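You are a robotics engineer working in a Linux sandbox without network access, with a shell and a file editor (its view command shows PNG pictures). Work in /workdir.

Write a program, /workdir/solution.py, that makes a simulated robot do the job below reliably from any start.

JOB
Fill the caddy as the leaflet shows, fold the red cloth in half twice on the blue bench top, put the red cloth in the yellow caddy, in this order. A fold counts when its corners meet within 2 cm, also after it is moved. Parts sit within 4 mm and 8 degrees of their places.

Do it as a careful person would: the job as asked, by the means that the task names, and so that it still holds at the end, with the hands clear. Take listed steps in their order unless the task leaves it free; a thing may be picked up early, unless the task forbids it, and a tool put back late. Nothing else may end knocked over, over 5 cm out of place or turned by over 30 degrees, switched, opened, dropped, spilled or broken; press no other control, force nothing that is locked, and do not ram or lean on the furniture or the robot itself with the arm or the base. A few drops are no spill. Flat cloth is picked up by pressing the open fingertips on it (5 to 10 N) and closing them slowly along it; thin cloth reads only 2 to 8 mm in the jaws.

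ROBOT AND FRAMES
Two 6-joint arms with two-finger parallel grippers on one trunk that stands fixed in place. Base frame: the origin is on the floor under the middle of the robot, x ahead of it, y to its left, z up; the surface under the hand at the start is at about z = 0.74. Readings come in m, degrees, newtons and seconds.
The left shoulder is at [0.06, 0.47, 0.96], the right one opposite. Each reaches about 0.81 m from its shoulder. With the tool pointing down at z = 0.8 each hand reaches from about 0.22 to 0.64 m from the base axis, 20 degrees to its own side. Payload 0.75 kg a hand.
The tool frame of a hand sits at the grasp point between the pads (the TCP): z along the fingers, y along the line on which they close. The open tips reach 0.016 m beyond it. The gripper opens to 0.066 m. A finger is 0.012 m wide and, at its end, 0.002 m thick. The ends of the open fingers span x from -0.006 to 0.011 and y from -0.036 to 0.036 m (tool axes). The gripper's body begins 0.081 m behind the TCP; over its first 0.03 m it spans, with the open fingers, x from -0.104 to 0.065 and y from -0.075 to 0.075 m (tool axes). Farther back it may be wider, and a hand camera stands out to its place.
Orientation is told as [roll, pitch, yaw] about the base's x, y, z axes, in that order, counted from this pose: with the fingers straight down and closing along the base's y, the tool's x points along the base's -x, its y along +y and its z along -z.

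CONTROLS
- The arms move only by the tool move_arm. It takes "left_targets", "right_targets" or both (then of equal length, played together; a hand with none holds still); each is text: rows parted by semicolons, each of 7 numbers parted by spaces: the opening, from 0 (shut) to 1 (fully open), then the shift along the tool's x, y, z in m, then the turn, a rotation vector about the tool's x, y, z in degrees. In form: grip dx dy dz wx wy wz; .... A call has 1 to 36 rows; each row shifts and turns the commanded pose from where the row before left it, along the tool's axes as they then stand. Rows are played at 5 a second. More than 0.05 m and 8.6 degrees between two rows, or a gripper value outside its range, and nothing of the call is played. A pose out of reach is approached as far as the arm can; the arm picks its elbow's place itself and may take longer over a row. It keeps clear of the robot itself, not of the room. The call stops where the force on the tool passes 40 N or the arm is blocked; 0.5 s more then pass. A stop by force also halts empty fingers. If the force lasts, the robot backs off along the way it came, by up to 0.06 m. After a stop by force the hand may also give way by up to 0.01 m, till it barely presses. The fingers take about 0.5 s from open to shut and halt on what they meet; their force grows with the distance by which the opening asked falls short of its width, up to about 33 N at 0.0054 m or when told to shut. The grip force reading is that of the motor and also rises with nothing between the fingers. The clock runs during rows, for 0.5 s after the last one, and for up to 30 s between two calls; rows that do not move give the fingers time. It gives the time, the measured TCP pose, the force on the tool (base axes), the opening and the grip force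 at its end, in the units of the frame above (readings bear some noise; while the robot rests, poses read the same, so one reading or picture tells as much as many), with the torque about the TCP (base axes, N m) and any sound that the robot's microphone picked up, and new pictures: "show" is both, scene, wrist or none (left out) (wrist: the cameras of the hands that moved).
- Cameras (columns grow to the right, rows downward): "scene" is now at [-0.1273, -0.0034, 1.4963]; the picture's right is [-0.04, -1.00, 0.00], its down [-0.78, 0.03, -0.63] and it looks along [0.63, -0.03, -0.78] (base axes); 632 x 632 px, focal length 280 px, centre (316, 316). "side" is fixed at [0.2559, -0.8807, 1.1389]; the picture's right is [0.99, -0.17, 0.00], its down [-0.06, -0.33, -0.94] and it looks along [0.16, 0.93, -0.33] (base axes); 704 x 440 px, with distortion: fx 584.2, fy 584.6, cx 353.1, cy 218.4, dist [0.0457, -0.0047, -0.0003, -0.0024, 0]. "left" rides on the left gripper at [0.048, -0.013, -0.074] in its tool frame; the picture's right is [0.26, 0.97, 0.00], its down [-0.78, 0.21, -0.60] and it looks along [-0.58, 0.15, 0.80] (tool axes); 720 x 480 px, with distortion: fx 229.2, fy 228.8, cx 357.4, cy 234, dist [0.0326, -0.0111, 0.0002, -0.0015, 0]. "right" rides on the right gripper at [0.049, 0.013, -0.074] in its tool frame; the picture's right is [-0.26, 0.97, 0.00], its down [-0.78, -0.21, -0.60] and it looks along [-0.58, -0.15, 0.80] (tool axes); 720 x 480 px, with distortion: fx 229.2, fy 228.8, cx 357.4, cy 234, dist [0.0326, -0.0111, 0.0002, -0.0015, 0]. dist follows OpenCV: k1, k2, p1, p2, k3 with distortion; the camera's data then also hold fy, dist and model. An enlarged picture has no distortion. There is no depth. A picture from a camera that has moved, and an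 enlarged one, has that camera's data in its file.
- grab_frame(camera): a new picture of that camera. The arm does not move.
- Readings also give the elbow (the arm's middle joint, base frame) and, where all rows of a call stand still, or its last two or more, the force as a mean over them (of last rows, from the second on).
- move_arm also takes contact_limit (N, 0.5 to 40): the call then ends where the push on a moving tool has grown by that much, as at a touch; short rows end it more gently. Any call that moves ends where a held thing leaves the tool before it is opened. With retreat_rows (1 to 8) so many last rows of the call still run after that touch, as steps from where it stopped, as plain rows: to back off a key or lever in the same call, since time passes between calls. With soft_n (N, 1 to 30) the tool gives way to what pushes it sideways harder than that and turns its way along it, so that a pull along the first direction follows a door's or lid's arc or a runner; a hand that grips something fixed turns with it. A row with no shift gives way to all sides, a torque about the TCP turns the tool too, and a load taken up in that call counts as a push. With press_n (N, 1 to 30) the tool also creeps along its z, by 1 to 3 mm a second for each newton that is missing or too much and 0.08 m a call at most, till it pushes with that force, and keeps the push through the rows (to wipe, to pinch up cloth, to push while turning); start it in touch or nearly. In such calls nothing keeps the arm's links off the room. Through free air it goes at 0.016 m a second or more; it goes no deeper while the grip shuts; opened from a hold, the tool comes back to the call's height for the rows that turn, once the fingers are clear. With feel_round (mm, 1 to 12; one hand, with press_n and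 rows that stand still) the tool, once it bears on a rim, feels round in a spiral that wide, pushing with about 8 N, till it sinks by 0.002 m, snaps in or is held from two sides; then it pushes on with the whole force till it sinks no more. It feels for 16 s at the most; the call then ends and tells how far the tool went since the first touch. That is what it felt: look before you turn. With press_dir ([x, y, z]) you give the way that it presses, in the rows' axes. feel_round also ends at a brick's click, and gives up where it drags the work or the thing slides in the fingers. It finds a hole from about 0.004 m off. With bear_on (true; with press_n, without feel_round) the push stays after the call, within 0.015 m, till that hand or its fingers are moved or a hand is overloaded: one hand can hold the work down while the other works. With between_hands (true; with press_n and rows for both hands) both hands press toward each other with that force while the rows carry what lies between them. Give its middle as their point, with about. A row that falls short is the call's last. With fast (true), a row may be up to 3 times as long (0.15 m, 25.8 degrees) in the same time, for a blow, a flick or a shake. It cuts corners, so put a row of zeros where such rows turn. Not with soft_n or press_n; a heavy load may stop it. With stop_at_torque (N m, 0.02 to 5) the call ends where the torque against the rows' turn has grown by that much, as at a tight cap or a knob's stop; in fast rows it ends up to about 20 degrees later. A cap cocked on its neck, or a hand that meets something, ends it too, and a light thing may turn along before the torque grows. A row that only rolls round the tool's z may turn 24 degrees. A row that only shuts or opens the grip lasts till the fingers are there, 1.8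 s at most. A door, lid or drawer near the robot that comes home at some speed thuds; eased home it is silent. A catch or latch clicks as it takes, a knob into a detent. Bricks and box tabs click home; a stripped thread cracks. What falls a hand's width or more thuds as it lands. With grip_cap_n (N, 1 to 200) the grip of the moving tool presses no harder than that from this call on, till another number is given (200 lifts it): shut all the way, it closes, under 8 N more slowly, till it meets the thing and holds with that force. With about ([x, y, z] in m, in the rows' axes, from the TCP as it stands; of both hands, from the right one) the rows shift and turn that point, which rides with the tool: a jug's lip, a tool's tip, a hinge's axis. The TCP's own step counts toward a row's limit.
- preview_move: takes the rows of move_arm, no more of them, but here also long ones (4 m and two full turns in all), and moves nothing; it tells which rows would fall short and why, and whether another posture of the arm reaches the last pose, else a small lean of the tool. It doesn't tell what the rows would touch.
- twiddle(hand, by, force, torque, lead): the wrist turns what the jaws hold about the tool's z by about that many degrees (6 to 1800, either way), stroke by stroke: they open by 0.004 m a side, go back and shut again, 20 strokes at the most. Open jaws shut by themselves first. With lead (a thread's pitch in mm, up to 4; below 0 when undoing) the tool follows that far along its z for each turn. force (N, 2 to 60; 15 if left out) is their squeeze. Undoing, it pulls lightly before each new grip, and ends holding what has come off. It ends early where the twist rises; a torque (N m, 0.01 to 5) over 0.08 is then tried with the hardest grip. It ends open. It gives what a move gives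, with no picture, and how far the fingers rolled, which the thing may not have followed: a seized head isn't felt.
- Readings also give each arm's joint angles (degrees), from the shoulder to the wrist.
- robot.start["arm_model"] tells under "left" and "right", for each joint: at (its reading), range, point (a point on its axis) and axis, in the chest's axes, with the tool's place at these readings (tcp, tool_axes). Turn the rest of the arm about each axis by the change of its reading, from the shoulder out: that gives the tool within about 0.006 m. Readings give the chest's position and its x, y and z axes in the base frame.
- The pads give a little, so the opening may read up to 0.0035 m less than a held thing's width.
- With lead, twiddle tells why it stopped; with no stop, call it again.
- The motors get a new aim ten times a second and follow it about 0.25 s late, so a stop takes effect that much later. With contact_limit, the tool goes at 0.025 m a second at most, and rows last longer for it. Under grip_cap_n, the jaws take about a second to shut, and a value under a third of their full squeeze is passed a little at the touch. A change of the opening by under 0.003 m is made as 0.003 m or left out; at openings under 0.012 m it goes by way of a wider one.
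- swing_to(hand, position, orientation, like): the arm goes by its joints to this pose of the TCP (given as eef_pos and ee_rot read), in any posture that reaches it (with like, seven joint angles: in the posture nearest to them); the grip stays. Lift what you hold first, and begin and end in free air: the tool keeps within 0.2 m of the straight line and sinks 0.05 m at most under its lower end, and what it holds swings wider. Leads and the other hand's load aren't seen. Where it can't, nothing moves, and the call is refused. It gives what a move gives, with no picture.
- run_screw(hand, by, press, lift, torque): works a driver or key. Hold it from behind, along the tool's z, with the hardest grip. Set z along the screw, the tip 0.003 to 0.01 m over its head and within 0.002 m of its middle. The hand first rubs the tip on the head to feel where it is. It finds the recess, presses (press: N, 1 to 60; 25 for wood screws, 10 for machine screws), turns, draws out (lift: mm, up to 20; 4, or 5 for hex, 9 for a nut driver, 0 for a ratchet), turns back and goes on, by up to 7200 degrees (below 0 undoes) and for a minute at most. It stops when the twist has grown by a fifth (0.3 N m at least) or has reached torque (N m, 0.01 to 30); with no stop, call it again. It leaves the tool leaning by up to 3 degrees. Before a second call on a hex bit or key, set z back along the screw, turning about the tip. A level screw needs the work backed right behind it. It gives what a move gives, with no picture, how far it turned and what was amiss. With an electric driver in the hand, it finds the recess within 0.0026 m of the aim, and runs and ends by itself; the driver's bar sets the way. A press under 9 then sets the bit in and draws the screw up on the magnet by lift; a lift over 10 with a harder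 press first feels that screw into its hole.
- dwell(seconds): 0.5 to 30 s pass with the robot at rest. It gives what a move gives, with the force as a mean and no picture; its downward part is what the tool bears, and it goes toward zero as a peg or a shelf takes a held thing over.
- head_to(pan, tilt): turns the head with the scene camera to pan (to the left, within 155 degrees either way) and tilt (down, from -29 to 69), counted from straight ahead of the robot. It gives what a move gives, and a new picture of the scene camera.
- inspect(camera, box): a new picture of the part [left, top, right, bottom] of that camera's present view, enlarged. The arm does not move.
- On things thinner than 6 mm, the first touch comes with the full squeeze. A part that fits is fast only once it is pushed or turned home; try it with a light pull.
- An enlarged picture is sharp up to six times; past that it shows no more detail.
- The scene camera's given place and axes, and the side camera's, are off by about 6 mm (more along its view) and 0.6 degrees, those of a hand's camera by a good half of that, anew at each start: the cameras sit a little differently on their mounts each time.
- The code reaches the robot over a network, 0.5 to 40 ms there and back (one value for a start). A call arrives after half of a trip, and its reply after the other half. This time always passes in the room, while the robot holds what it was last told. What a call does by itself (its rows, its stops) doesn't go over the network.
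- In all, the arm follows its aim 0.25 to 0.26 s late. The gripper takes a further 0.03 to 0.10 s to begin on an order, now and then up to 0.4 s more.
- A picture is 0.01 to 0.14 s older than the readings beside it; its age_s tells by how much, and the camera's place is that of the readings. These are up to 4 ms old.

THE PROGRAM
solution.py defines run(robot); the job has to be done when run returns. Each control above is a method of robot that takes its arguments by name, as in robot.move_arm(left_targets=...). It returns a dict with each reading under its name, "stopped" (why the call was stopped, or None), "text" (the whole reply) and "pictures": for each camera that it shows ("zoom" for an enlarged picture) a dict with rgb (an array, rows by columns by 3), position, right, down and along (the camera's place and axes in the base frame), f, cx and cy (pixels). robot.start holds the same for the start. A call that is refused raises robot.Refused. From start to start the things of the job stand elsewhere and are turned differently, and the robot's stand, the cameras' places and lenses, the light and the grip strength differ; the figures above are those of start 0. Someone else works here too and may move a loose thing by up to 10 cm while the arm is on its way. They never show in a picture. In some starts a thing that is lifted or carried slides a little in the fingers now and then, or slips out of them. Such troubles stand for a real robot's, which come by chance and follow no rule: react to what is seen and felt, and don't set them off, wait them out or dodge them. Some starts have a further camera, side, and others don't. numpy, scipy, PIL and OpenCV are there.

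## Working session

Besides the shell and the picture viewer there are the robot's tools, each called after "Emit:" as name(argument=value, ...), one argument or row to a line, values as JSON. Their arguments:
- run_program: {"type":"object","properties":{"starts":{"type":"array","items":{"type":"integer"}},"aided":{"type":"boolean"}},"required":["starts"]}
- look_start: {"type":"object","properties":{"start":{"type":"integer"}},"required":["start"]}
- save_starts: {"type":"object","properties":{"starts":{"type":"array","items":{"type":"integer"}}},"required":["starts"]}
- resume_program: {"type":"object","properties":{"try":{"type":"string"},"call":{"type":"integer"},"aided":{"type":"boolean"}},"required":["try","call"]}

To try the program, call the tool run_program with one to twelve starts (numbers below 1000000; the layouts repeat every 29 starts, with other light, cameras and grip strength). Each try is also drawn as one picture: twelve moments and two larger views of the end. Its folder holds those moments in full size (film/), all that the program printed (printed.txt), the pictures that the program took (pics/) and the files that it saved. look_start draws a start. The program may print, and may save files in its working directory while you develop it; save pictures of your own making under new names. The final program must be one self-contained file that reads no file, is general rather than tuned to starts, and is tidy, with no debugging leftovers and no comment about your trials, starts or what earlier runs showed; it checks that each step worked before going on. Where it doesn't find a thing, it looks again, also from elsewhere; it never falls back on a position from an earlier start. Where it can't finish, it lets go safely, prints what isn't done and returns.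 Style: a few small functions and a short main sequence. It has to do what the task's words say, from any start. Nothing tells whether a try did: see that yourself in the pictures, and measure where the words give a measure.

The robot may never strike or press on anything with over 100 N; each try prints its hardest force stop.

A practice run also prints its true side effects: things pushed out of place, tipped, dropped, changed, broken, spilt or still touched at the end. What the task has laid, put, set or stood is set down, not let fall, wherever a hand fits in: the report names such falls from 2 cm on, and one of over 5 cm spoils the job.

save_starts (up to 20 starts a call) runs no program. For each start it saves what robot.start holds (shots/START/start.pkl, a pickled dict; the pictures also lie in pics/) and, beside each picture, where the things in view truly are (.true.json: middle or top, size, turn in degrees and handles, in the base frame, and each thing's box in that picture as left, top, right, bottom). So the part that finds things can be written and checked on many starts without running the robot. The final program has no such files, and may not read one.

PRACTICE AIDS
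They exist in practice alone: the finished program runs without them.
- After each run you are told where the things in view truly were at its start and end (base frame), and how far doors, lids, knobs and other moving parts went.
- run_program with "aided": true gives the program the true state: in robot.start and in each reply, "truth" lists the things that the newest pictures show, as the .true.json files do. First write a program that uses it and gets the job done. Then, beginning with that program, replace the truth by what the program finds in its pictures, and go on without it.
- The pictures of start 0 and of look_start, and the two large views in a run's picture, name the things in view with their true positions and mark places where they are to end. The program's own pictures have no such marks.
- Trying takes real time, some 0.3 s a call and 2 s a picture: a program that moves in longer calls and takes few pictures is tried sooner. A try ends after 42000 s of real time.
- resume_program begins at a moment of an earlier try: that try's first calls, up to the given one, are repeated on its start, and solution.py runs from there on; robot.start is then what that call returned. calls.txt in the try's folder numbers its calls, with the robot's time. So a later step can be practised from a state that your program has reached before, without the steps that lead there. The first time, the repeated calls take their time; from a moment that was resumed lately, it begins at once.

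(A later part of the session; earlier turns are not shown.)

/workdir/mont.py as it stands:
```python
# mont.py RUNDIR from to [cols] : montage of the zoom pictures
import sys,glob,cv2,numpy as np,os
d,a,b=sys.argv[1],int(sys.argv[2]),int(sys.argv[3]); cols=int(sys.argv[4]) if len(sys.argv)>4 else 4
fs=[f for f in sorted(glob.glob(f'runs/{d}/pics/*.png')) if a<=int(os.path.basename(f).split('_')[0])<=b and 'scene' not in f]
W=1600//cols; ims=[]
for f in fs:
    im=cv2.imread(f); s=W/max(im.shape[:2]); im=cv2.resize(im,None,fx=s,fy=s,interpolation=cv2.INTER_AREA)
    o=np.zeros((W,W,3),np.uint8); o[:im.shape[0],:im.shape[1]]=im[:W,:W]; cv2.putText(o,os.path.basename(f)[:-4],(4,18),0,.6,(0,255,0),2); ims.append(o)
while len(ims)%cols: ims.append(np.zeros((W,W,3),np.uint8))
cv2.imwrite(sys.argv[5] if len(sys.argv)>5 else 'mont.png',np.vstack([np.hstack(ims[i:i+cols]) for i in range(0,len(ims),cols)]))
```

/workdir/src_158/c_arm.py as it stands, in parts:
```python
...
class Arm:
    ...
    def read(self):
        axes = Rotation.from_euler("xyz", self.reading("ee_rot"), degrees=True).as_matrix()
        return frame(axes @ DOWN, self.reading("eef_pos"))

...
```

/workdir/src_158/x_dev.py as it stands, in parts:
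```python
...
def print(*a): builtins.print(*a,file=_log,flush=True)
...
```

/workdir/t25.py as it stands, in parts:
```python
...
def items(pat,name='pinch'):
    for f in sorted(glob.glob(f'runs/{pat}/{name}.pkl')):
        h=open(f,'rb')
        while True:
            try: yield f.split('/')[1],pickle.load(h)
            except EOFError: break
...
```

View /workdir/runs/158_start361/film.png

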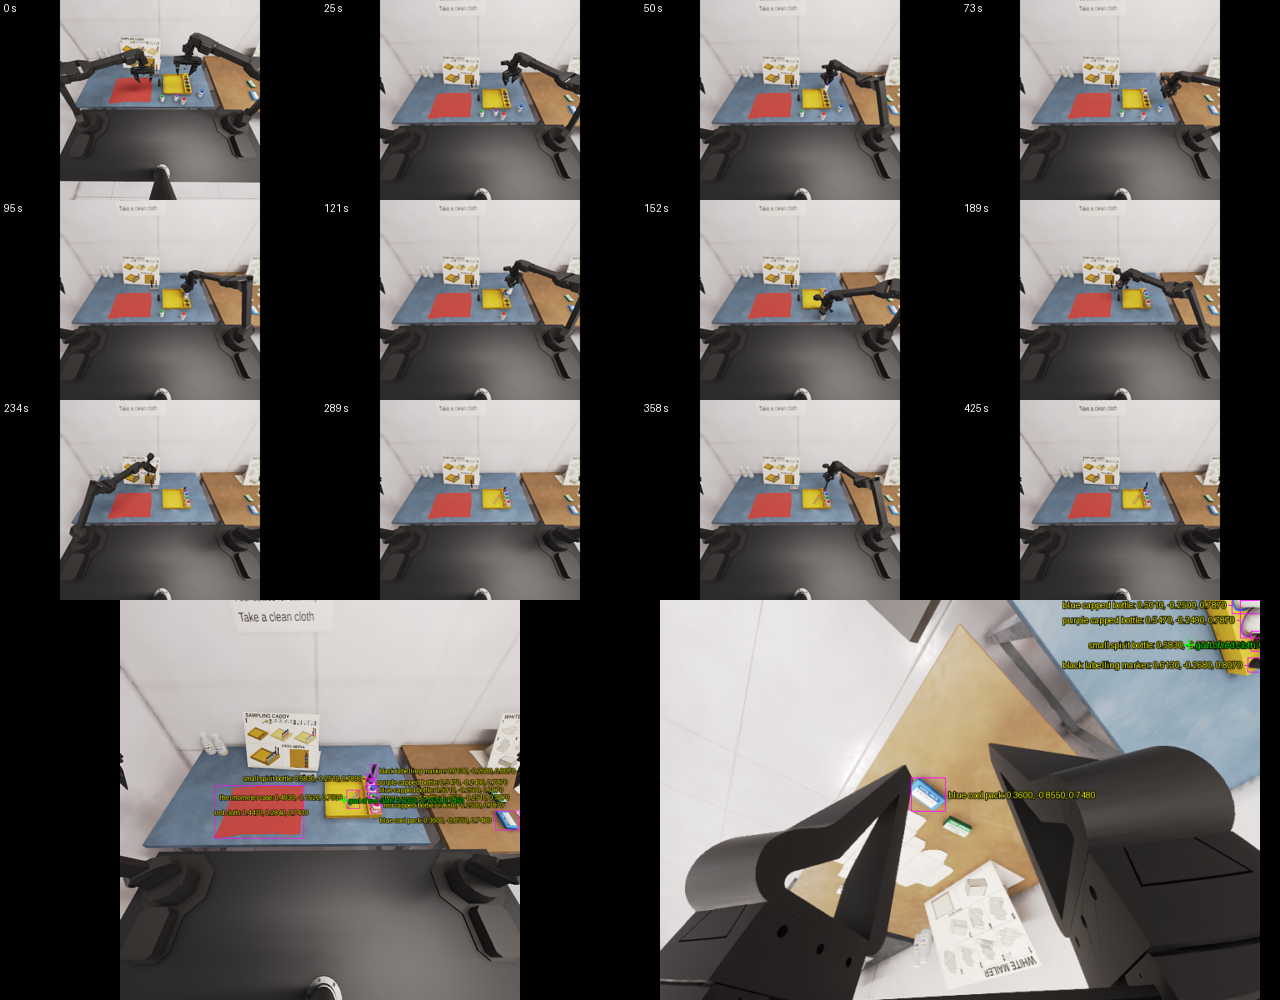

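View /workdir/runs/158_start364/film.png

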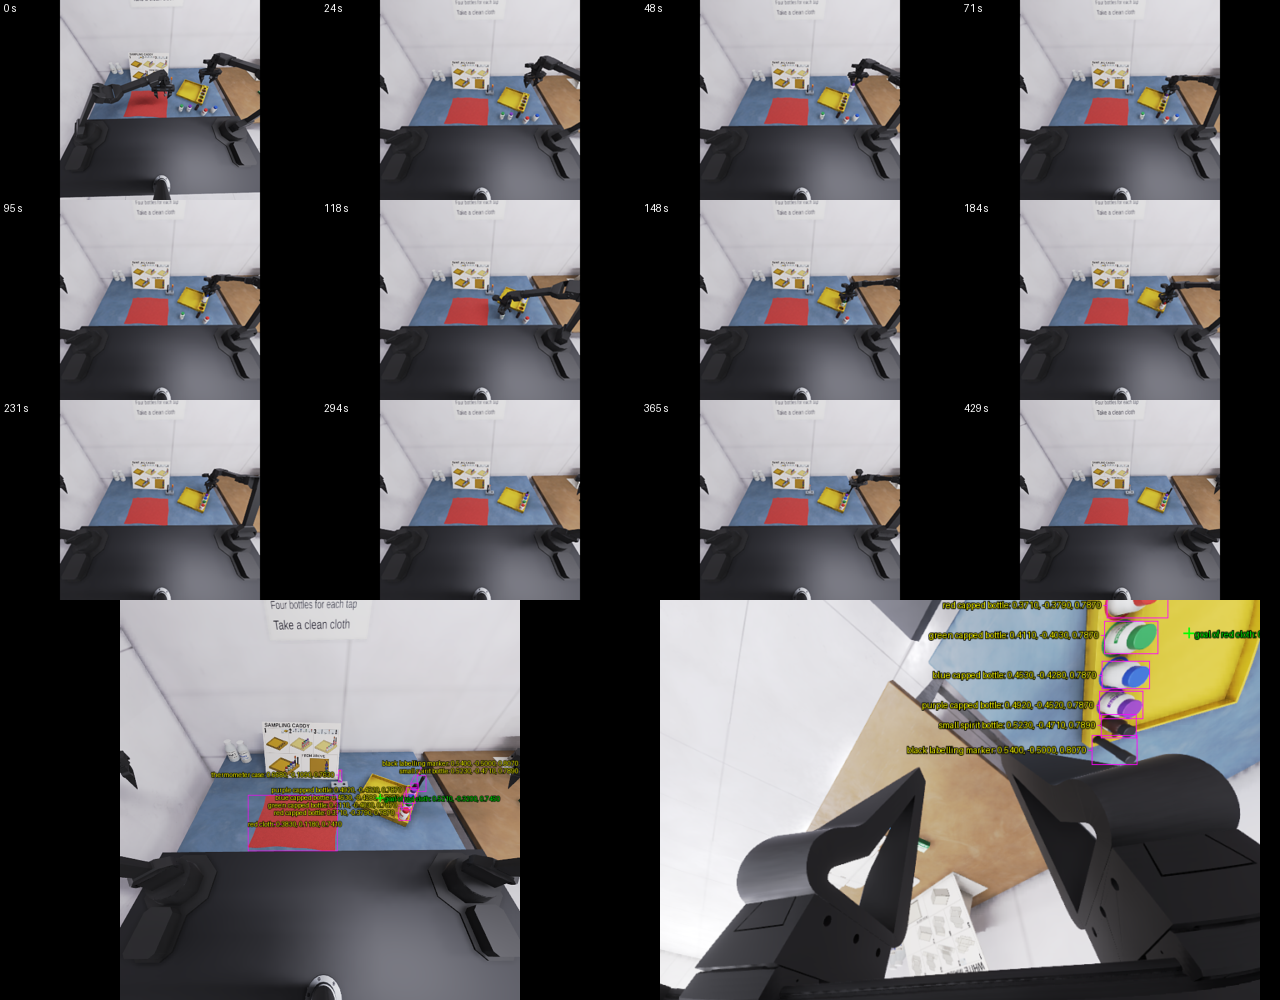

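View /workdir/runs/158_start371/film.png

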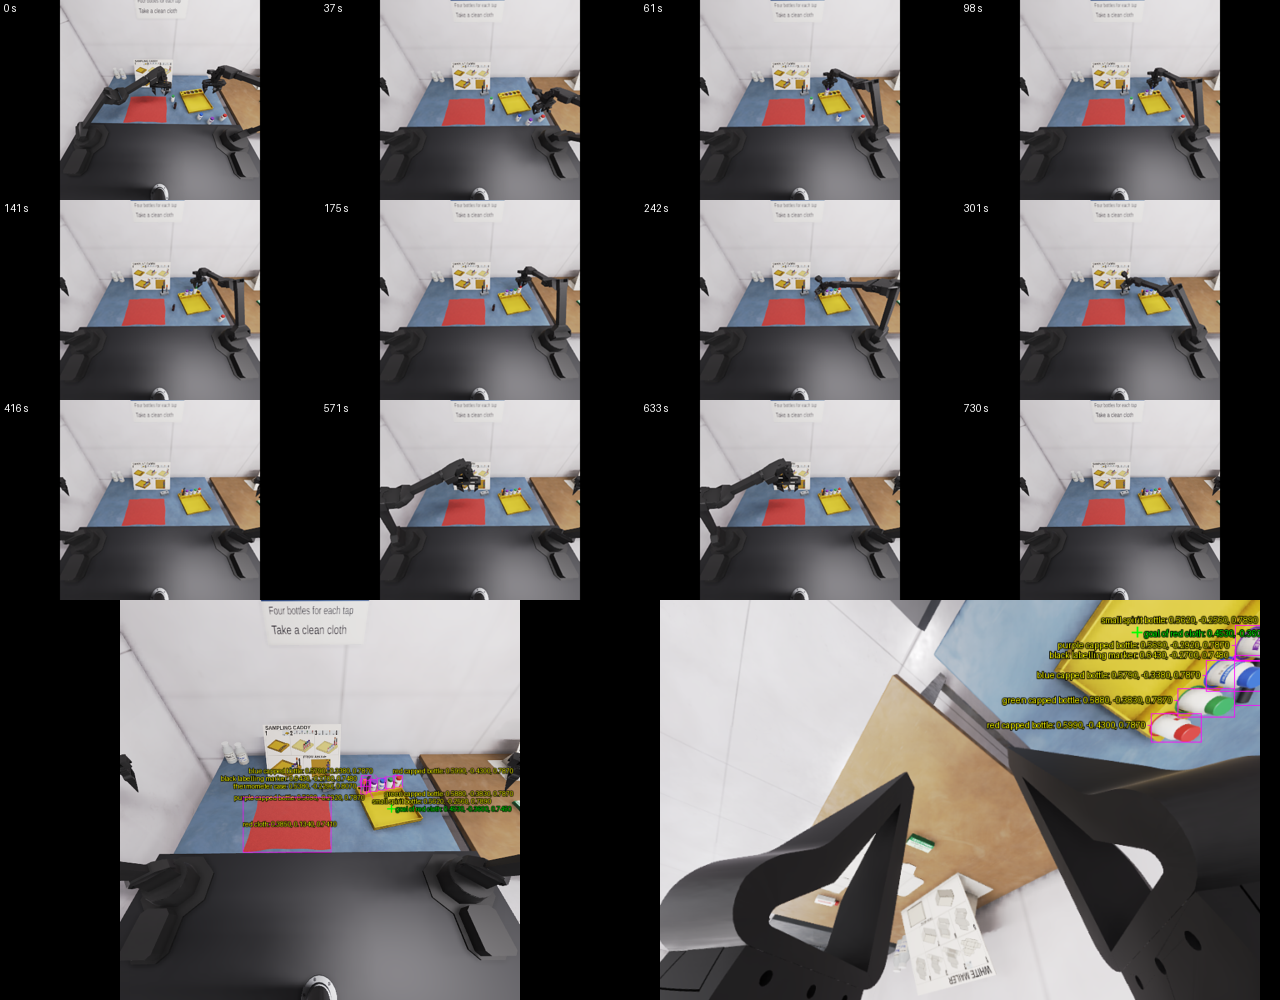

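```bash
cd /workdir && cat > t120.py <<'E'
import glob,re,collections
n=collections.Counter(); lay=collections.defaultdict(list)
for r in range(118,158):
  for d in sorted(glob.glob(f'runs/{r}_*')):
    try: L=open(d+'/log.txt').read().split('\n')
    except: continue
    if not any(l.startswith('loc purple') for l in L): continue
    n['tries']+=1; seq=collections.defaultdict(str); part=None
    for i,l in enumerate(L):
        if l.startswith('SAVE fill'): break
        if l.startswith('loc '): part=l.split()[1]
        if l.startswith('plan '):
            g=[float(x) for x in re.search(r'\[(.*?)\]',l)[1].split()]; t=float(re.findall(r'\[(.*?)\]',l)[1].split()[0])
            seq[part]+=' '+l.split()[1][0]+str(int(t))+('L' if 'LYING' in l else '')
        if l.startswith('eased') and part: seq[part]+='s'
        if l.startswith('left ') and part: seq[part]+='i'
        if part and l.startswith('STOP') and 'left the tool' in l: seq[part]+='!'
        elif part and 'trying again' in l and 'left the tool' not in l: seq[part]+='?'
    k=int(d.split('start')[1])%29
    ok=any(l.startswith('SAVE fill') for l in L); n['ok']+=ok
    lay[k].append(f"{d[5:].replace('_start','/')}{'' if ok else ' FAIL'}:"+','.join(f"{p[:2]}{s}" for p,s in seq.items() if not re.fullmatch(r' r\d+i',s)))
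for k in sorted(lay): print(k,len(lay[k]),' | '.join(x for x in lay[k] if not x.endswith(':') or 'FAIL' in x))
print(n)
E
python3 t120.py
```

```text
0 7 121/203:th r42 r0i,ma l34 r0i | 130/0 FAIL:pu r60L? r60L? r60L r0i,sp l46? l56? l56? | 132/0 FAIL:pu r90L r70L r0i,sp? r90L r70L r0i | 137/261:th r46 r0i,ma l42 r0i | 144/290:th r40s r0i,ma l36s r0i | 150/319:th r50s r15i,ma l38s r0i | 154/348:th r48s r15i,ma l40s r0i
1 5 121/204:th l46 r0i,ma l38 r0i | 137/262:th l38 r0i,ma l34 r0i | 144/291:th r48s r10i,ma l40s r0i | 150/320:th r46s r5i,ma l40s r0ii | 157/349:th r40s r0i,ma l34s r0i
2 4 144/292:sp r0iiii | 150/321 FAIL:th r20!???????
3 4 137/264:th l46 r0i,ma l32 r0i | 145/293:th l48s r0i,ma l34s r0i | 150/322:th l46s r0i,ma l32s r0i | 157/351:th l46s r0i,ma l32s r0ii
4 12 134/236:pu l16 r0i,th l16 r0i,ma l10 r0i | 151/33:pu l44s r0i,th l46s r0i,ma l46s r0i | 151/4:pu l10s r0i,th l20s r0i,ma l14s r0i | 151/62:pu l32s r0i,th l44s r0i,ma l44s r0i | 151/91:pu l16s r0i,th l22s r0i,ma l18s r0i | 153/120:pu l42s r0i,th l34s r0i,ma l34s r0i | 153/149:pu l26s r0i,th l28s r0i,ma l28s r0i | 153/33:pu l44s r0i,th l46s r0i,ma l46s r0i | 153/62:pu l32s r0i,sp r25ii,th l44s r0i,ma l44s r0i | 154/120:pu l42s r0i,th l34s r0i,ma l34s r0i | 154/178:pu l46s r0i,th l48s r0! r90Ls r70Ls r0ii,ma l48s r0i | 157/323:pu l42s r0i,th l44s r0i,ma l44s r0i
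5 5 137/266:re r20ii,th r20iiii,ma r20ii | 138/266:th r20ii | 145/295:th r20ii
6 5 121/209:ma r40 r0i | 137/267:th r32 r0i,ma r44 r0ii | 145/296:ma r40s r0i | 150/325:th r32s r0i,ma r44s r0i | 157/354:th r32s r0i,ma r44s r0i
7 4 145/297:sp r0! r90L! r90Ls r60Ls r0i,th r20ii
8 8 130/8 FAIL: | 133/8 FAIL:pu r60L r0i,ma r0?? r90L? r90L? | 134/240:th l38 r0ii,ma l32 r0i | 136/240:th l40 r0i,ma l32 r0i | 137/269:sp r0ii,th l44 r0i,ma l36 r0i | 145/298:th l42s r0i,ma l36s r0i | 150/327:th l40s r0i,ma l34s r0i | 157/356:th l42s r0i,ma l36s r0i
9 6 121/212:ma r34 r0i | 134/241:ma r34 r0i | 137/270:ma r34 r0i | 145/299:ma r40s r0i | 150/328:ma r38s r0i | 157/357:ma r30iii
10 7 121/213:th r44 r0i,ma l40 r0i | 134/242:th r44 r0i,ma l34 r0i | 137/271 FAIL:th r44 r60L? r70L? r70L? r60L? r60L?,ma l38 r0i | 138/271 FAIL:th r44? r60L? r90L? r70L? r60L? r60L? r60L?,ma l38s r0i | 145/300:th r44s r0i,ma l42s r0i | 150/329:th r42s r0i,ma l34s r0i | 157/358:th r46s r5i,ma l38s r0i
11 8 121/214:th r44 r0i,ma l38 r0i | 134/243:th r42 r0i,ma l40 r0i | 136/243:th r42 r0i,ma l40 r0i | 137/272:sp r0iiii? r0i,th r44 r0i,ma l40 r0i | 138/272:th r42s r0i,ma l38s r0i | 145/301:th r38s r0i,ma l40s r0i | 150/330:th r38s r0i,ma l40s r0i | 157/359:th r48s r10i,ma l40s r0i
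12 8 130/12 FAIL:pu r0? r0? r0? r0? r0? r0? r0?,sp r90L? | 133/12 FAIL:pu r90L r60L r0i | 137/273:th r25iiii,ma r30ii
13 5 121/216:th l44 r15i,ma l36 r5i | 134/245:th l50 r15i,ma l40 r10i | 138/274:th l52s r10i,ma l40s r5i | 145/303:th l46s r10ii,ma l38s r5ii | 153/332:th l48s r15i,ma l40s r10i
14 5 121/188:ma r38 r0i | 134/246:ma r36 r0i | 138/275:ma r34s r0i | 145/304:ma r34s r0i | 153/333:ma r38s r0i
15 4 134/247:ma r36 r0i | 138/276:ma r36s r0i | 145/305:ma r34s r0i | 153/334:ma r36s r0i
16 3 
17 3 134/249:th l44 r0i,ma l34 r0i | 138/278:th l42s r0i,ma l30s r0i | 153/336:th l42s r0i,ma l32s r0i
18 3 134/250:th l42 r0! r0i,ma l32 r0i | 138/279 FAIL:th l36s r0ii,ma l30s l46? | 153/337:th l34s r0i,ma l26s r0i
19 3 136/251:ma r38 r0i | 138/280:ma r40s r0i
20 4 121/223:th r36 r0! r0i,ma r46 r0i | 136/252:th r32 r0i,ma r40 r0i | 144/281 FAIL:re r0? r0i,th r34s????????,ma r42s r0i | 154/339:th r38s r0i,ma r46s r0i
21 4 121/224:ma r20ii | 144/282:pu r0! r0i
22 4 121/225:th r34 r0i,ma r38 r0i | 136/254:th r38 r0i,ma r44 r0i | 144/283:th r34s r0ii,ma r40s r0i | 154/341:th r38! r34s r0i,ma r44s r0i
23 3 136/255:th r36 r0i,ma r40 r5i | 144/284:th r36s r0i,ma r42s r10i | 154/342:ma r34s r0i
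24 3 136/256:th r46 r0i,ma l36 r0i | 144/285:th r46s r0ii,ma l34s r0i | 154/343:th r46! r42s r0i,ma l36s r0i
25 3 136/257:th r38 r0i,ma l36 r0i | 144/286:th r44s r0i,ma l34s r0i | 154/344:th r38s r0i,ma l38s r0i
26 4 136/258:th r40 r15iiii,ma l42 r20i | 138/258:th r40s r15i,ma l42s r20i | 144/287:bl r0ii,th r38s r10i,ma l40s r20i | 154/345 FAIL:sp r20! r20i,th r40! r40! r44?,ma l38s r20i
27 4 121/201:th l44 r0i,ma l36 r0i | 136/259:th l38 r0i,ma l30 r0i | 144/288:th l46s r0iiii,ma l38s r0i | 154/346:th l44s r0i,ma l32s r0i
28 4 144/289:th r10i r0i r0iii | 150/318:re r0! r90Ls r60Ls r0i
Counter({'tries': 142, 'ok': 130})
```

```bash
cd /workdir && grep -n "inspect\|grab\|head" runs/158_start361/calls.txt | awk '{print $1,$2,$3,$4,$5}' | sed -n 60,100p | tr '\n' ';' | cut -c1-2500; ls runs/158_start361/pics | grep png | sed -n 60,100p | tr '\n' ' '
```

```text
239:239 254.7 s inspect ;240:240 255.2 s inspect ;241:241 255.8 s inspect ;243:243 259.0 s inspect ;244:244 259.3 s inspect ;245:245 259.8 s inspect ;246:246 260.4 s inspect ;247:247 260.9 s inspect ;250:250 266.6 s inspect ;251:251 266.9 s inspect ;252:252 267.4 s inspect ;253:253 268.0 s inspect ;254:254 268.5 s inspect ;257:257 274.1 s inspect ;258:258 274.3 s inspect ;259:259 274.9 s inspect ;260:260 275.5 s inspect ;261:261 276.0 s inspect ;263:263 279.9 s inspect ;264:264 280.7 s inspect ;265:265 281.0 s inspect ;266:266 281.3 s inspect ;268:268 284.2 s inspect ;269:269 285.0 s inspect ;270:270 285.3 s inspect ;271:271 285.6 s inspect ;272:272 285.9 s inspect ;275:275 291.3 s inspect ;276:276 291.8 s inspect ;277:277 292.1 s inspect ;278:278 292.5 s inspect ;279:279 293.3 s inspect ;282:282 298.6 s inspect ;283:283 299.0 s inspect ;284:284 299.4 s inspect ;285:285 299.7 s inspect ;286:286 300.0 s inspect ;288:288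 302.8 s inspect ;289:289 303.2 s inspect ;292:292 307.5 s inspect ;299:299 318.8 s inspect ;
253_zoom.png 255_zoom.png 269_zoom.png 270_zoom.png 271_zoom.png 272_zoom.png 273_zoom.png 275_zoom.png 276_zoom.png 278_zoom.png 279_zoom.png 280_zoom.png 283_zoom.png 284_zoom.png 285_zoom.png 286_zoom.png 287_zoom.png 291_zoom.png 292_zoom.png 293_zoom.png 294_zoom.png 295_zoom.png 297_zoom.png 298_zoom.png 299_zoom.png 300_zoom.png 302_zoom.png 303_zoom.png 304_zoom.png 305_zoom.png 306_zoom.png 310_zoom.png 311_zoom.png 312_zoom.png 313_zoom.png 314_zoom.png 317_zoom.png 318_zoom.png 319_zoom.png 320_zoom.png 321_zoom.png 
```

```bash
cd /workdir && python3 mont.py 158_start361 245 314 7 mont.png; sed -n 215,240p runs/158_start361/calls.txt | cut -c1-160
```

```text
215 226.8 s inspect
216 228.0 s move_arm
217 228.8 s move_arm
218 231.2 s move_arm
219 233.7 s move_arm
220 236.3 s move_arm
221 237.8 s move_arm
222 237.8 s inspect
223 239.8 s move_arm
224 239.8 s inspect
225 241.6 s move_arm
226 242.3 s move_arm
227 243.0 s move_arm
228 243.8 s move_arm
229 244.5 s move_arm
230 245.4 s move_arm
231 246.1 s move_arm
232 246.8 s move_arm
233 247.6 s move_arm
234 248.9 s move_arm
235 251.1 s move_arm
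236 253.6 s swing_to
237 253.7 s inspect
238 254.1 s inspect
239 254.7 s inspect
240 255.2 s inspect
```

View /workdir/mont.png

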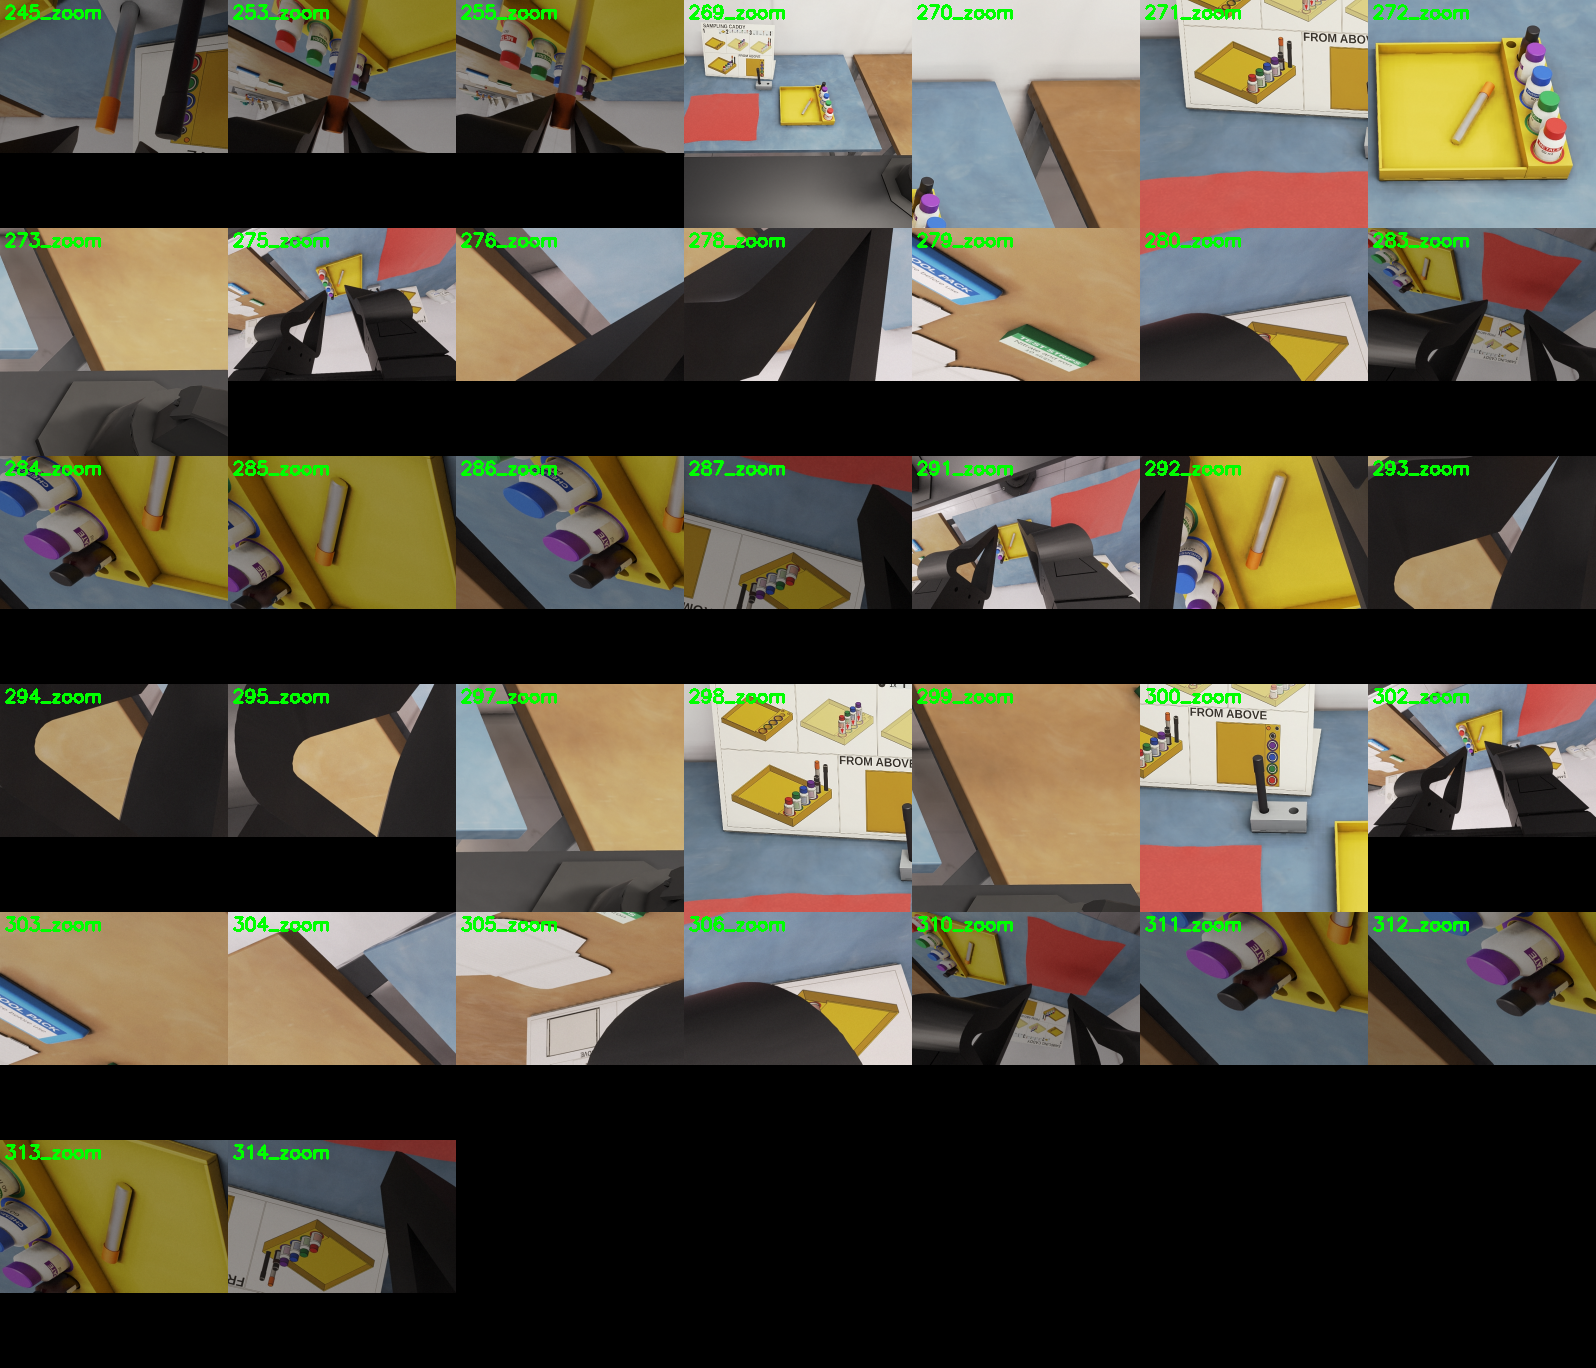

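```bash
cd /workdir && cat t110.py; python3 t110.py 144 145 150 153 154 157 | cut -c1-200; cat src/x_dev2.py | cut -c1-260 | head -70
```

```text
import re,glob,sys,numpy as np
for f in sorted(sum((glob.glob(f'runs/{r}_start*/log.txt') for r in sys.argv[1:]),[])):
    L=open(f).read().split('\n'); out=[]
    def vec(l): r=np.array(eval(re.search(r'rel (\[\[.*?\]\])',l)[1])); return r
    C=[l for l in L if l.startswith('C see')]
    h=[l for l in C if 350<int(re.search(r' S (\d+)',l)[1])<420]
    if h:
        for l in (h[0],h[-1]):
            r=vec(l); u=-r[0]/np.linalg.norm(r[0]); a=np.cross(u,[0,0,1]); R=np.array([a,u,[0,0,1]])
            out.append(str((R@r[2]).round().astype(int).tolist())+str((R@(r[1]-r[0])).round().astype(int).tolist()))
    F=[l for l in L if l.startswith('F fold2')]
    if F:
        c=np.array(eval(re.search(r'(\[\[.*?\]\])',F[-1])[1])); out.append('F2 '+str((c[[0,1,3]]-c[2]).tolist())+' S'+re.search(r' S (\d+)',F[-1])[1])
    B=[l for l in L if l.startswith('C bay')]
    if B: out.append('end'+re.search(r' S (\d+)',B[-1])[1])
    print(f[5:8],f.split('start')[1][:-8],' '.join(out).replace(', ',','))
144 281 
144 282 [5,-11,1][2,-10,1] [4,-7,12][2,-10,1] F2 [[0,-6,6],[4,0,4],[2,-10,1]] S11 end14
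144 283 [3,-12,1][-8,-12,2] [3,-8,12][-7,-12,2] F2 [[-2,-9,7],[-1,-2,4],[-6,-12,2]] S14 end14
144 284 [2,-12,2][0,-10,1] [2,-7,14][1,-11,1] F2 [[0,-9,5],[-3,-2,3],[1,-11,1]] S11 end12
144 285 [5,-13,1][0,-14,0] [4,-10,13][0,-14,0] F2 [[-5,-14,5],[0,-8,4],[0,-14,1]] S16 end15
144 286 [2,-12,2][3,-8,1] [1,-8,13][3,-8,1] F2 [[0,-3,5],[1,4,3],[3,-9,1]] S13 end14
144 287 [5,-11,1][6,-11,1] [5,-8,11][5,-11,1] F2 [[6,-8,6],[10,-4,4],[5,-12,2]] S13 end12
144 288 [3,-13,2][2,-10,1] [3,-10,11][2,-10,1] F2 [[-6,-6,6],[-1,4,3],[1,-10,1]] S14 end13
144 289 [11,-14,1][4,-12,1] [10,-10,13][4,-12,1] F2 [[4,-2,18],[11,-3,4],[2,-14,1]] S21 end25
144 290 [0,-11,2][2,-8,1] [0,-8,12][2,-8,1] F2 [[1,-2,7],[3,4,4],[1,-9,2]] S13 end11
144 291 [6,-12,1][0,-13,1] [6,-9,12][0,-13,1] F2 [[-5,-10,11],[1,-4,4],[0,-13,1]] S16 end22
144 292 [0,-13,2][4,-11,1] [0,-9,12][3,-11,1] F2 [[8,-7,7],[6,-2,5],[4,-11,2]] S13 end12
145 293 [2,-12,2][4,-10,1] [2,-9,11][3,-11,1] F2 [[0,-10,4],[3,-2,3],[3,-11,2]] S12 end13
145 295 [2,-12,1][6,-9,1] [2,-6,13][6,-9,1] F2 [[8,-5,6],[9,2,4],[5,-10,2]] S12 end10
145 296 [8,-13,1][5,-12,1] [8,-8,12][5,-12,1] F2 [[0,-10,7],[8,-5,4],[0,-17,0]] S17 end19
145 297 [5,-11,1][0,-13,1] [5,-8,12][0,-13,1] F2 [[-5,-4,5],[-1,1,4],[-1,-12,1]] S13 end16
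145 298 [3,-11,1][1,-10,1] [3,-7,12][0,-10,1] F2 [[0,-10,5],[2,-2,4],[1,-10,2]] S11 end11
145 299 [4,-18,2][-16,-17,0] [4,-14,14][-16,-15,0] F2 [[-8,-18,10],[-2,-7,1],[-14,-15,1]] S22 end20
145 300 [4,-12,1][2,-11,1] [4,-8,12][1,-11,1] F2 [[1,-8,9],[3,-3,4],[2,-10,2]] S12 end14
145 301 [3,-13,1][5,-10,1] [3,-9,11][5,-10,1] F2 [[0,-9,9],[4,-2,3],[4,-11,1]] S13 end14
145 302 [6,-12,1][0,-14,0] [6,-10,12][0,-13,0] F2 [[-8,-9,5],[-2,-1,4],[-3,-16,0]] S16 end18
145 303 [0,-13,2][1,-12,1] [1,-10,11][1,-11,1] F2 [[-2,-11,5],[-1,-3,3],[2,-12,1]] S12 end9
145 304 [-38,-9,2][-2,-4,1] [-38,-6,10][-2,-5,1] F2 [[3,1,3],[-37,4,5],[-2,-4,1]] S40 end43
145 305 [2,-10,1][4,-10,1] [2,-8,11][4,-10,1] F2 [[6,-9,6],[9,-4,4],[2,-13,1]] S13 end11
150 318 [3,-11,1][2,-11,1] [3,-8,12][2,-11,1] F2 [[2,-8,5],[6,-2,5],[2,-11,1]] S11 end10
150 319 [0,-13,2][-2,-13,0] [0,-11,11][-2,-13,0] F2 [[-6,-7,3],[-9,113,4],[-2,-13,1]] S126 end126
150 320 [4,-13,1][2,-11,1] [4,-8,12][3,-12,1] F2 [[-3,-9,5],[2,-5,4],[2,-11,1]] S11 end14
150 321 
150 322 [5,-11,1][4,-11,1] [5,-9,12][3,-11,1] F2 [[-1,-11,10],[6,-4,4],[3,-12,2]] S15 end16
150 324 [5,-13,1][4,-12,1] [5,-9,12][4,-11,1] F2 [[-4,-13,5],[1,-7,4],[4,-12,1]] S14 end15
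150 325 [1,-13,2][2,-12,1] [0,-10,11][3,-12,1] F2 [[5,-10,6],[4,-3,4],[0,-13,1]] S13 end15
150 326 [6,-14,1][-8,-15,1] [6,-12,13][-8,-14,1] F2 [[-11,-10,4],[-4,1,3],[-7,-15,2]] S17 end20
150 327 [5,-12,1][0,-13,0] [4,-9,13][-2,-13,1] F2 [[1,-13,10],[5,-6,3],[-1,-12,2]] S16 end16
150 328 [1,-12,2][4,-11,1] [2,-9,11][4,-11,1] F2 [[2,-10,8],[4,-5,3],[5,-11,1]] S13 end10
150 329 [4,-11,1][6,-10,1] [3,-7,11][5,-10,1] F2 [[4,-5,8],[7,0,4],[5,-10,2]] S11 end10
150 330 [5,-13,1][3,-11,1] [5,-10,12][2,-11,1] F2 [[-8,-7,8],[0,1,3],[3,-11,1]] S14 end14
153 120 [1,-10,2][4,-10,1] [3,-7,12][4,-10,1] F2 [[0,-10,5],[4,-3,4],[2,-12,1]] S12
153 149 [1,-10,1][0,-10,1] [4,-9,10][0,-10,1] F2 [[3,-10,7],[6,-5,3],[-1,-10,2]] S12 end13
153 33 [5,-12,1][-2,-12,1] [7,-9,12][-1,-11,1] F2 [[-11,-14,5],[0,-5,4],[-3,-14,1]] S18 end22
153 331 [5,-11,1][6,-11,1] [6,-7,11][7,-11,1] F2 [[6,-7,5],[10,-4,4],[6,-12,2]] S14 end11
153 332 [3,-14,2][-4,-14,0] [3,-10,13][-4,-14,0] F2 [[-11,-18,9],[-6,-9,3],[-5,-14,1]] S23 end21
153 333 [4,-12,1][5,-10,1] [4,-8,12][4,-11,1] F2 [[2,-4,8],[4,2,4],[5,-11,1]] S13 end16
153 334 [2,-13,2][0,-13,0] [3,-7,17][0,-13,1] F2 [[-6,-14,5],[-1,-2,4],[-2,-15,0]] S16 end15
153 335 [4,-11,1][3,-11,1] [4,-8,12][3,-12,1] F2 [[2,-7,5],[5,-3,4],[2,-13,1]] S13 end17
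153 336 [5,-11,1][6,-11,1] [4,-7,12][6,-11,1] F2 [[1,-2,7],[6,1,4],[6,-10,2]] S13 end19
153 337 [2,-13,2][0,-13,0] [2,-9,12][0,-13,1] F2 [[-4,-12,4],[0,-3,3],[-1,-13,2]] S13 end12
153 338 [7,-14,1][2,-13,1] [7,-10,12][1,-13,1] F2 [[-11,-10,5],[1,-3,4],[-2,-16,0]] S16 end18
153 62 [2,-14,2][0,-13,0] [5,-10,14][0,-14,0] F2 [[-10,-11,5],[-2,1,3],[-1,-15,1]] S17 end17
154 120 [6,-14,2][-5,-13,1] [7,-12,12][-6,-13,1] F2 [[-8,-16,5],[1,-1,4],[-6,-13,2]] S19
154 178 [-1,-13,2][-1,-11,1] [2,-10,10][-1,-11,1] F2 [[3,-12,5],[3,-2,3],[-1,-12,1]] S13 end14
154 339 [1,-11,2][3,-11,1] [1,-3,18][3,-11,1] F2 [[9,-10,5],[8,-5,4],[3,-12,2]] S14 end17
154 340 [6,-13,1][11,-13,1] [5,-9,12][10,-13,1] F2 [[6,-7,5],[10,-4,4],[9,-13,2]] S16 end14
154 341 [4,-11,1][3,-11,1] [4,-8,13][3,-11,1] F2 [[1,-6,6],[4,-2,4],[3,-12,1]] S12 end14
154 342 [5,-14,2][0,-14,0] [6,-6,21][-1,-14,0] F2 [[-5,-14,5],[3,-2,4],[-2,-16,0]] S16 end23
154 343 [5,-14,2][-3,-14,0] [5,-10,14][-2,-15,0] F2 [[-9,-13,7],[-4,-3,3],[-2,-15,0]] S17 end17
154 344 [0,-10,2][3,-9,1] [0,-6,12][1,-9,1] F2 [[2,-4,11],[0,-2,4],[2,-9,2]] S12 end7
154 345 
154 346 
154 347 [1,-14,2][-2,-12,0] [2,-11,12][-3,-13,0] F2 [[0,-10,4],[3,1,3],[-3,-13,0]] S16 end17
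154 348 [7,-14,2][1,-13,1] [6,-11,13][0,-13,1] F2 [[-5,-7,9],[0,1,3],[0,-13,1]] S14 end17
157 323 [4,-10,1][4,-8,1] [5,-8,9][4,-8,1] F2 [[0,-5,7],[5,-1,4],[3,-9,2]] S10 end12
157 349 [-17,-4,2][3,0,2] [-17,0,8][3,0,2] F2 [[11,-4,2],[-8,-4,3],[3,0,2]] S19 end20
157 350 [4,-11,1][6,-10,1] [3,-7,12][6,-10,1] F2 [[5,-7,6],[9,-5,4],[6,-10,2]] S12 end15
157 351 [4,-13,2][3,-14,0] [4,-9,12][3,-13,1] F2 [[-2,-12,9],[0,-5,3],[3,-14,1]] S15 end13
157 353 [5,-14,2][-9,-12,1] [5,-11,13][-10,-13,2] F2 [[-5,-17,4],[1,-6,3],[-8,-15,2]] S18 end20
157 354 [4,-11,1][6,-11,1] [5,-8,12][6,-11,1] F2 [[5,-8,9],[8,-3,4],[5,-11,1]] S13 end12
157 355 [4,-12,1][7,-11,1] [5,-8,13][6,-12,1] F2 [[5,-4,5],[8,-1,4],[6,-12,1]] S13 end13
157 356 [4,-14,2][-4,-13,0] [4,-10,12][-4,-12,0] F2 [[-7,-9,9],[-2,-2,4],[-4,-13,1]] S14 end15
157 357 [2,-11,1][3,-10,1] [1,-7,12][3,-11,1] F2 [[4,-6,9],[5,-1,4],[3,-11,1]] S12 end11
157 358 [8,-12,1][5,-12,1] [8,-8,12][4,-12,1] F2 [[-5,-4,5],[3,-1,4],[4,-13,1]] S14 end16
157 359 [4,-12,1][4,-11,1] [4,-3,18][4,-11,1] F2 [[4,-8,5],[5,-5,4],[4,-11,2]] S12 end13
157 360 [3,-13,2][-2,-13,0] [5,-6,20][-2,-13,0] F2 [[-1,-10,5],[0,-3,4],[-1,-12,1]] S12 end13
V=dict(off=.0035,tilt=6,most=41,skip=0,tab=.024,gx=.06,hz=.003,hn=4,ex=.008,ey=.002)
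def own(cell): return apply(cell.G, TRUTH['red cloth']['own_corners'])
def spread(c): return int(round(1e3*max(norm(a-b) for a in c for b in c)))
def mm(x): return (np.array(x)*1e3).round().astype(int).tolist()
def cloth_truth(cell,tag,seen=None,pic=False,F=None):
    if not TRUTH: return
    if pic:
        m=apply(cell.G,TRUTH['red cloth']['centre']); t=cell.left.tip(); m=(m+t)/2 if t[2]<1.06 else m; m[2]=.8; cell.scene(m+np.array([[-.15,.25,-.06],[.15,-.25,0],[.15,.2,.14],[-.15,-.25,-.06]]))
    c=own(cell); t=TRUTH['red cloth']
    print('C',tag,cell.reply['time_s'],mm(c[0]-[0,0,BENCH]),'rel',mm(c[1:]-c[0]),'S',spread(c),'pairs',spread(c[[0,3]]),spread(c[[1,2]]),t['top_z'],t['lies_open'],
      '' if F is None else ('inF',mm(apply(inv(F),c)[:,:2].mean(0)),mm(apply(inv(F),apply(cell.G,t['corners']))[:,:2])))
    if seen is not None: print('  seen',mm((seen.corners-apply(cell.G,t['corners'])[[np.argmin(norm(apply(cell.G,t['corners'])-k,axis=1)) for k in seen.corners]])[:,:2]),'box-own',mm((seen.corner(0)-c[0])[:2]),mm((seen.corner(1)-c[1])[:2]),'size',mm([seen.dept
def intool(arm):
    if TRUTH: print('  tool',mm(apply(inv(arm.hand()@TIP),own(arm.cell))),arm.reading('finger_gap'),arm.reading('gripper_force'))
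def caddy_truth(cell,pose):
    if not TRUTH: return
    t=TRUTH['yellow caddyT']; T=cell.G@frame(turn(UP*rad(t['yaw'])),(*t['top'][:2],BENCH))@frame(origin=(.028,0,0))
    print('caddy',T[:2,3],t['yaw'],'off plan',(gap(pose,T)*U).round()[[0,1,5]],'seen',(gap(T,cell.caddy)*U).round()[[0,1,5]],[np.r_[e[0],e[2]].round().astype(int).tolist() for p in PARTS for e in [err(cell,p,seat(T,p))] if e])
def begin(robot,arms=(0,1)):
    cell=Cell(robot); _note(robot.start); k=layout(); survey(cell); cell.G=to_scene(cell)
    for i in arms: calibrate(cell.arms[i]); cell.arms[i].park()
    return cell,k
def save(cell,name='state'):
    if not TRUTH: return
    cell.clear(); cell.left.swing(tool_pose((0.27,0.62,1.085),rad(35))); print('SAVE',name,cell.reply['time_s']); pickle.dump(dict(start=getattr(cell,'first',cell.robot.start),more=getattr(cell,'more',{}),errors=[(a.errors,a.doubt,a.aim,a.leaning) for a in cel
def start_no(robot):
    import glob
    for f in glob.glob('/workdir/shots/*/start.pkl'):
        s=pickle.load(open(f,'rb'))
        if s['left_joint angles']==robot.start['left_joint angles'] and np.allclose(s['pictures']['scene']['position'],robot.start['pictures']['scene']['position'],atol=1e-5): return int(f.split('/')[-2])
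    return -1
def inF(cell,tag,F,pic=False):
    if not TRUTH: return
    if pic: cell.scene(apply(F,[[-.18,.03,0],[.05,-.42,0],[.05,.03,.2],[-.18,-.42,0]]))
    c=apply(inv(F),own(cell)); print('F',tag,mm(c[[0,3,1,2]]),'d',mm((c[[0,3]].mean(0)-c[[1,2]].mean(0))[:2]),'S',spread(c),cell.left.reading('finger_gap'))
def ab(cell,poses):
    if not TRUTH: return
    cell.view=cell.scene(box_round(cell.cloth.outline,.04)); c=own(cell); out=[]
    for arm,n,f in ((cell.left,0,3),(cell.right,1,2)):
        u=unit(c[f]-c[n]); t=arm.tip(); out.append(np.array([(t-c[n])@u,(c[f]-t)@u]))
    return np.array(out)
def pack(v): return dict(rgb=cv2.imencode('.png',v.rgb.astype(np.uint8))[1],pose=v.pose,focal=v.focal,centre=v.centre,dist=v.dist)
def pinch_note(cell,poses,A):
    if not TRUTH: return
    C=ab(cell,poses)
    print('Q',*[f"| t{np.degrees(np.arccos(-poses[a][2,2])):.0f} {mm(A[i,0]-A[i,1])} {mm(A[i]-C[i])} ={mm(C[i,0]-C[i,1])} g{a.reading('finger_gap')*1e4:.0f}" for i,a in enumerate(poses)])
    pickle.dump(dict(before=pack(cell.cloth.view),after=pack(cell.view),tips=[a.tip() for a in poses],own=own(cell),A=A,C=C,gaps=[a.reading('finger_gap') for a in poses]),open('pinch.pkl','ab'))
def lnote(cell,tag):
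    if not TRUTH: return
    cell.scene([[.28,-.03,.74],[.6,-.03,.74],[.55,.25,.92],[.28,.25,.74]]); c=own(cell); l,r=cell.left.tip(),cell.right.tip()
    print('L',tag,'left',mm(c[0]-l),mm(c[3]-l),'right',mm(c[1]-r),mm(c[2]-r),'pairs',spread(c[[0,3]]),spread(c[[1,2]]),'bend',[round(float(a.bend(a.hand())),2) for a in cell.arms])
def land_note(cell,poses):
    c=cell.cloth
    print('land',[(round(float((a.tip()-(p@TIP)[:3,3])@c.ahead*1e3),1),round(float((a.tip()-(p@TIP)[:3,3])@c.leftward*1e3),1),round(float(np.degrees(gap(p,a.hand())[3:]@c.leftward)),1)) for a,p in poses.items()])
    if V.get('cross'):
        for a,k in ((cell.right,[0,3]),(cell.left,[1,2])): a.look(box_round(c.corners[k],np.array([.015,0,.01])))
```

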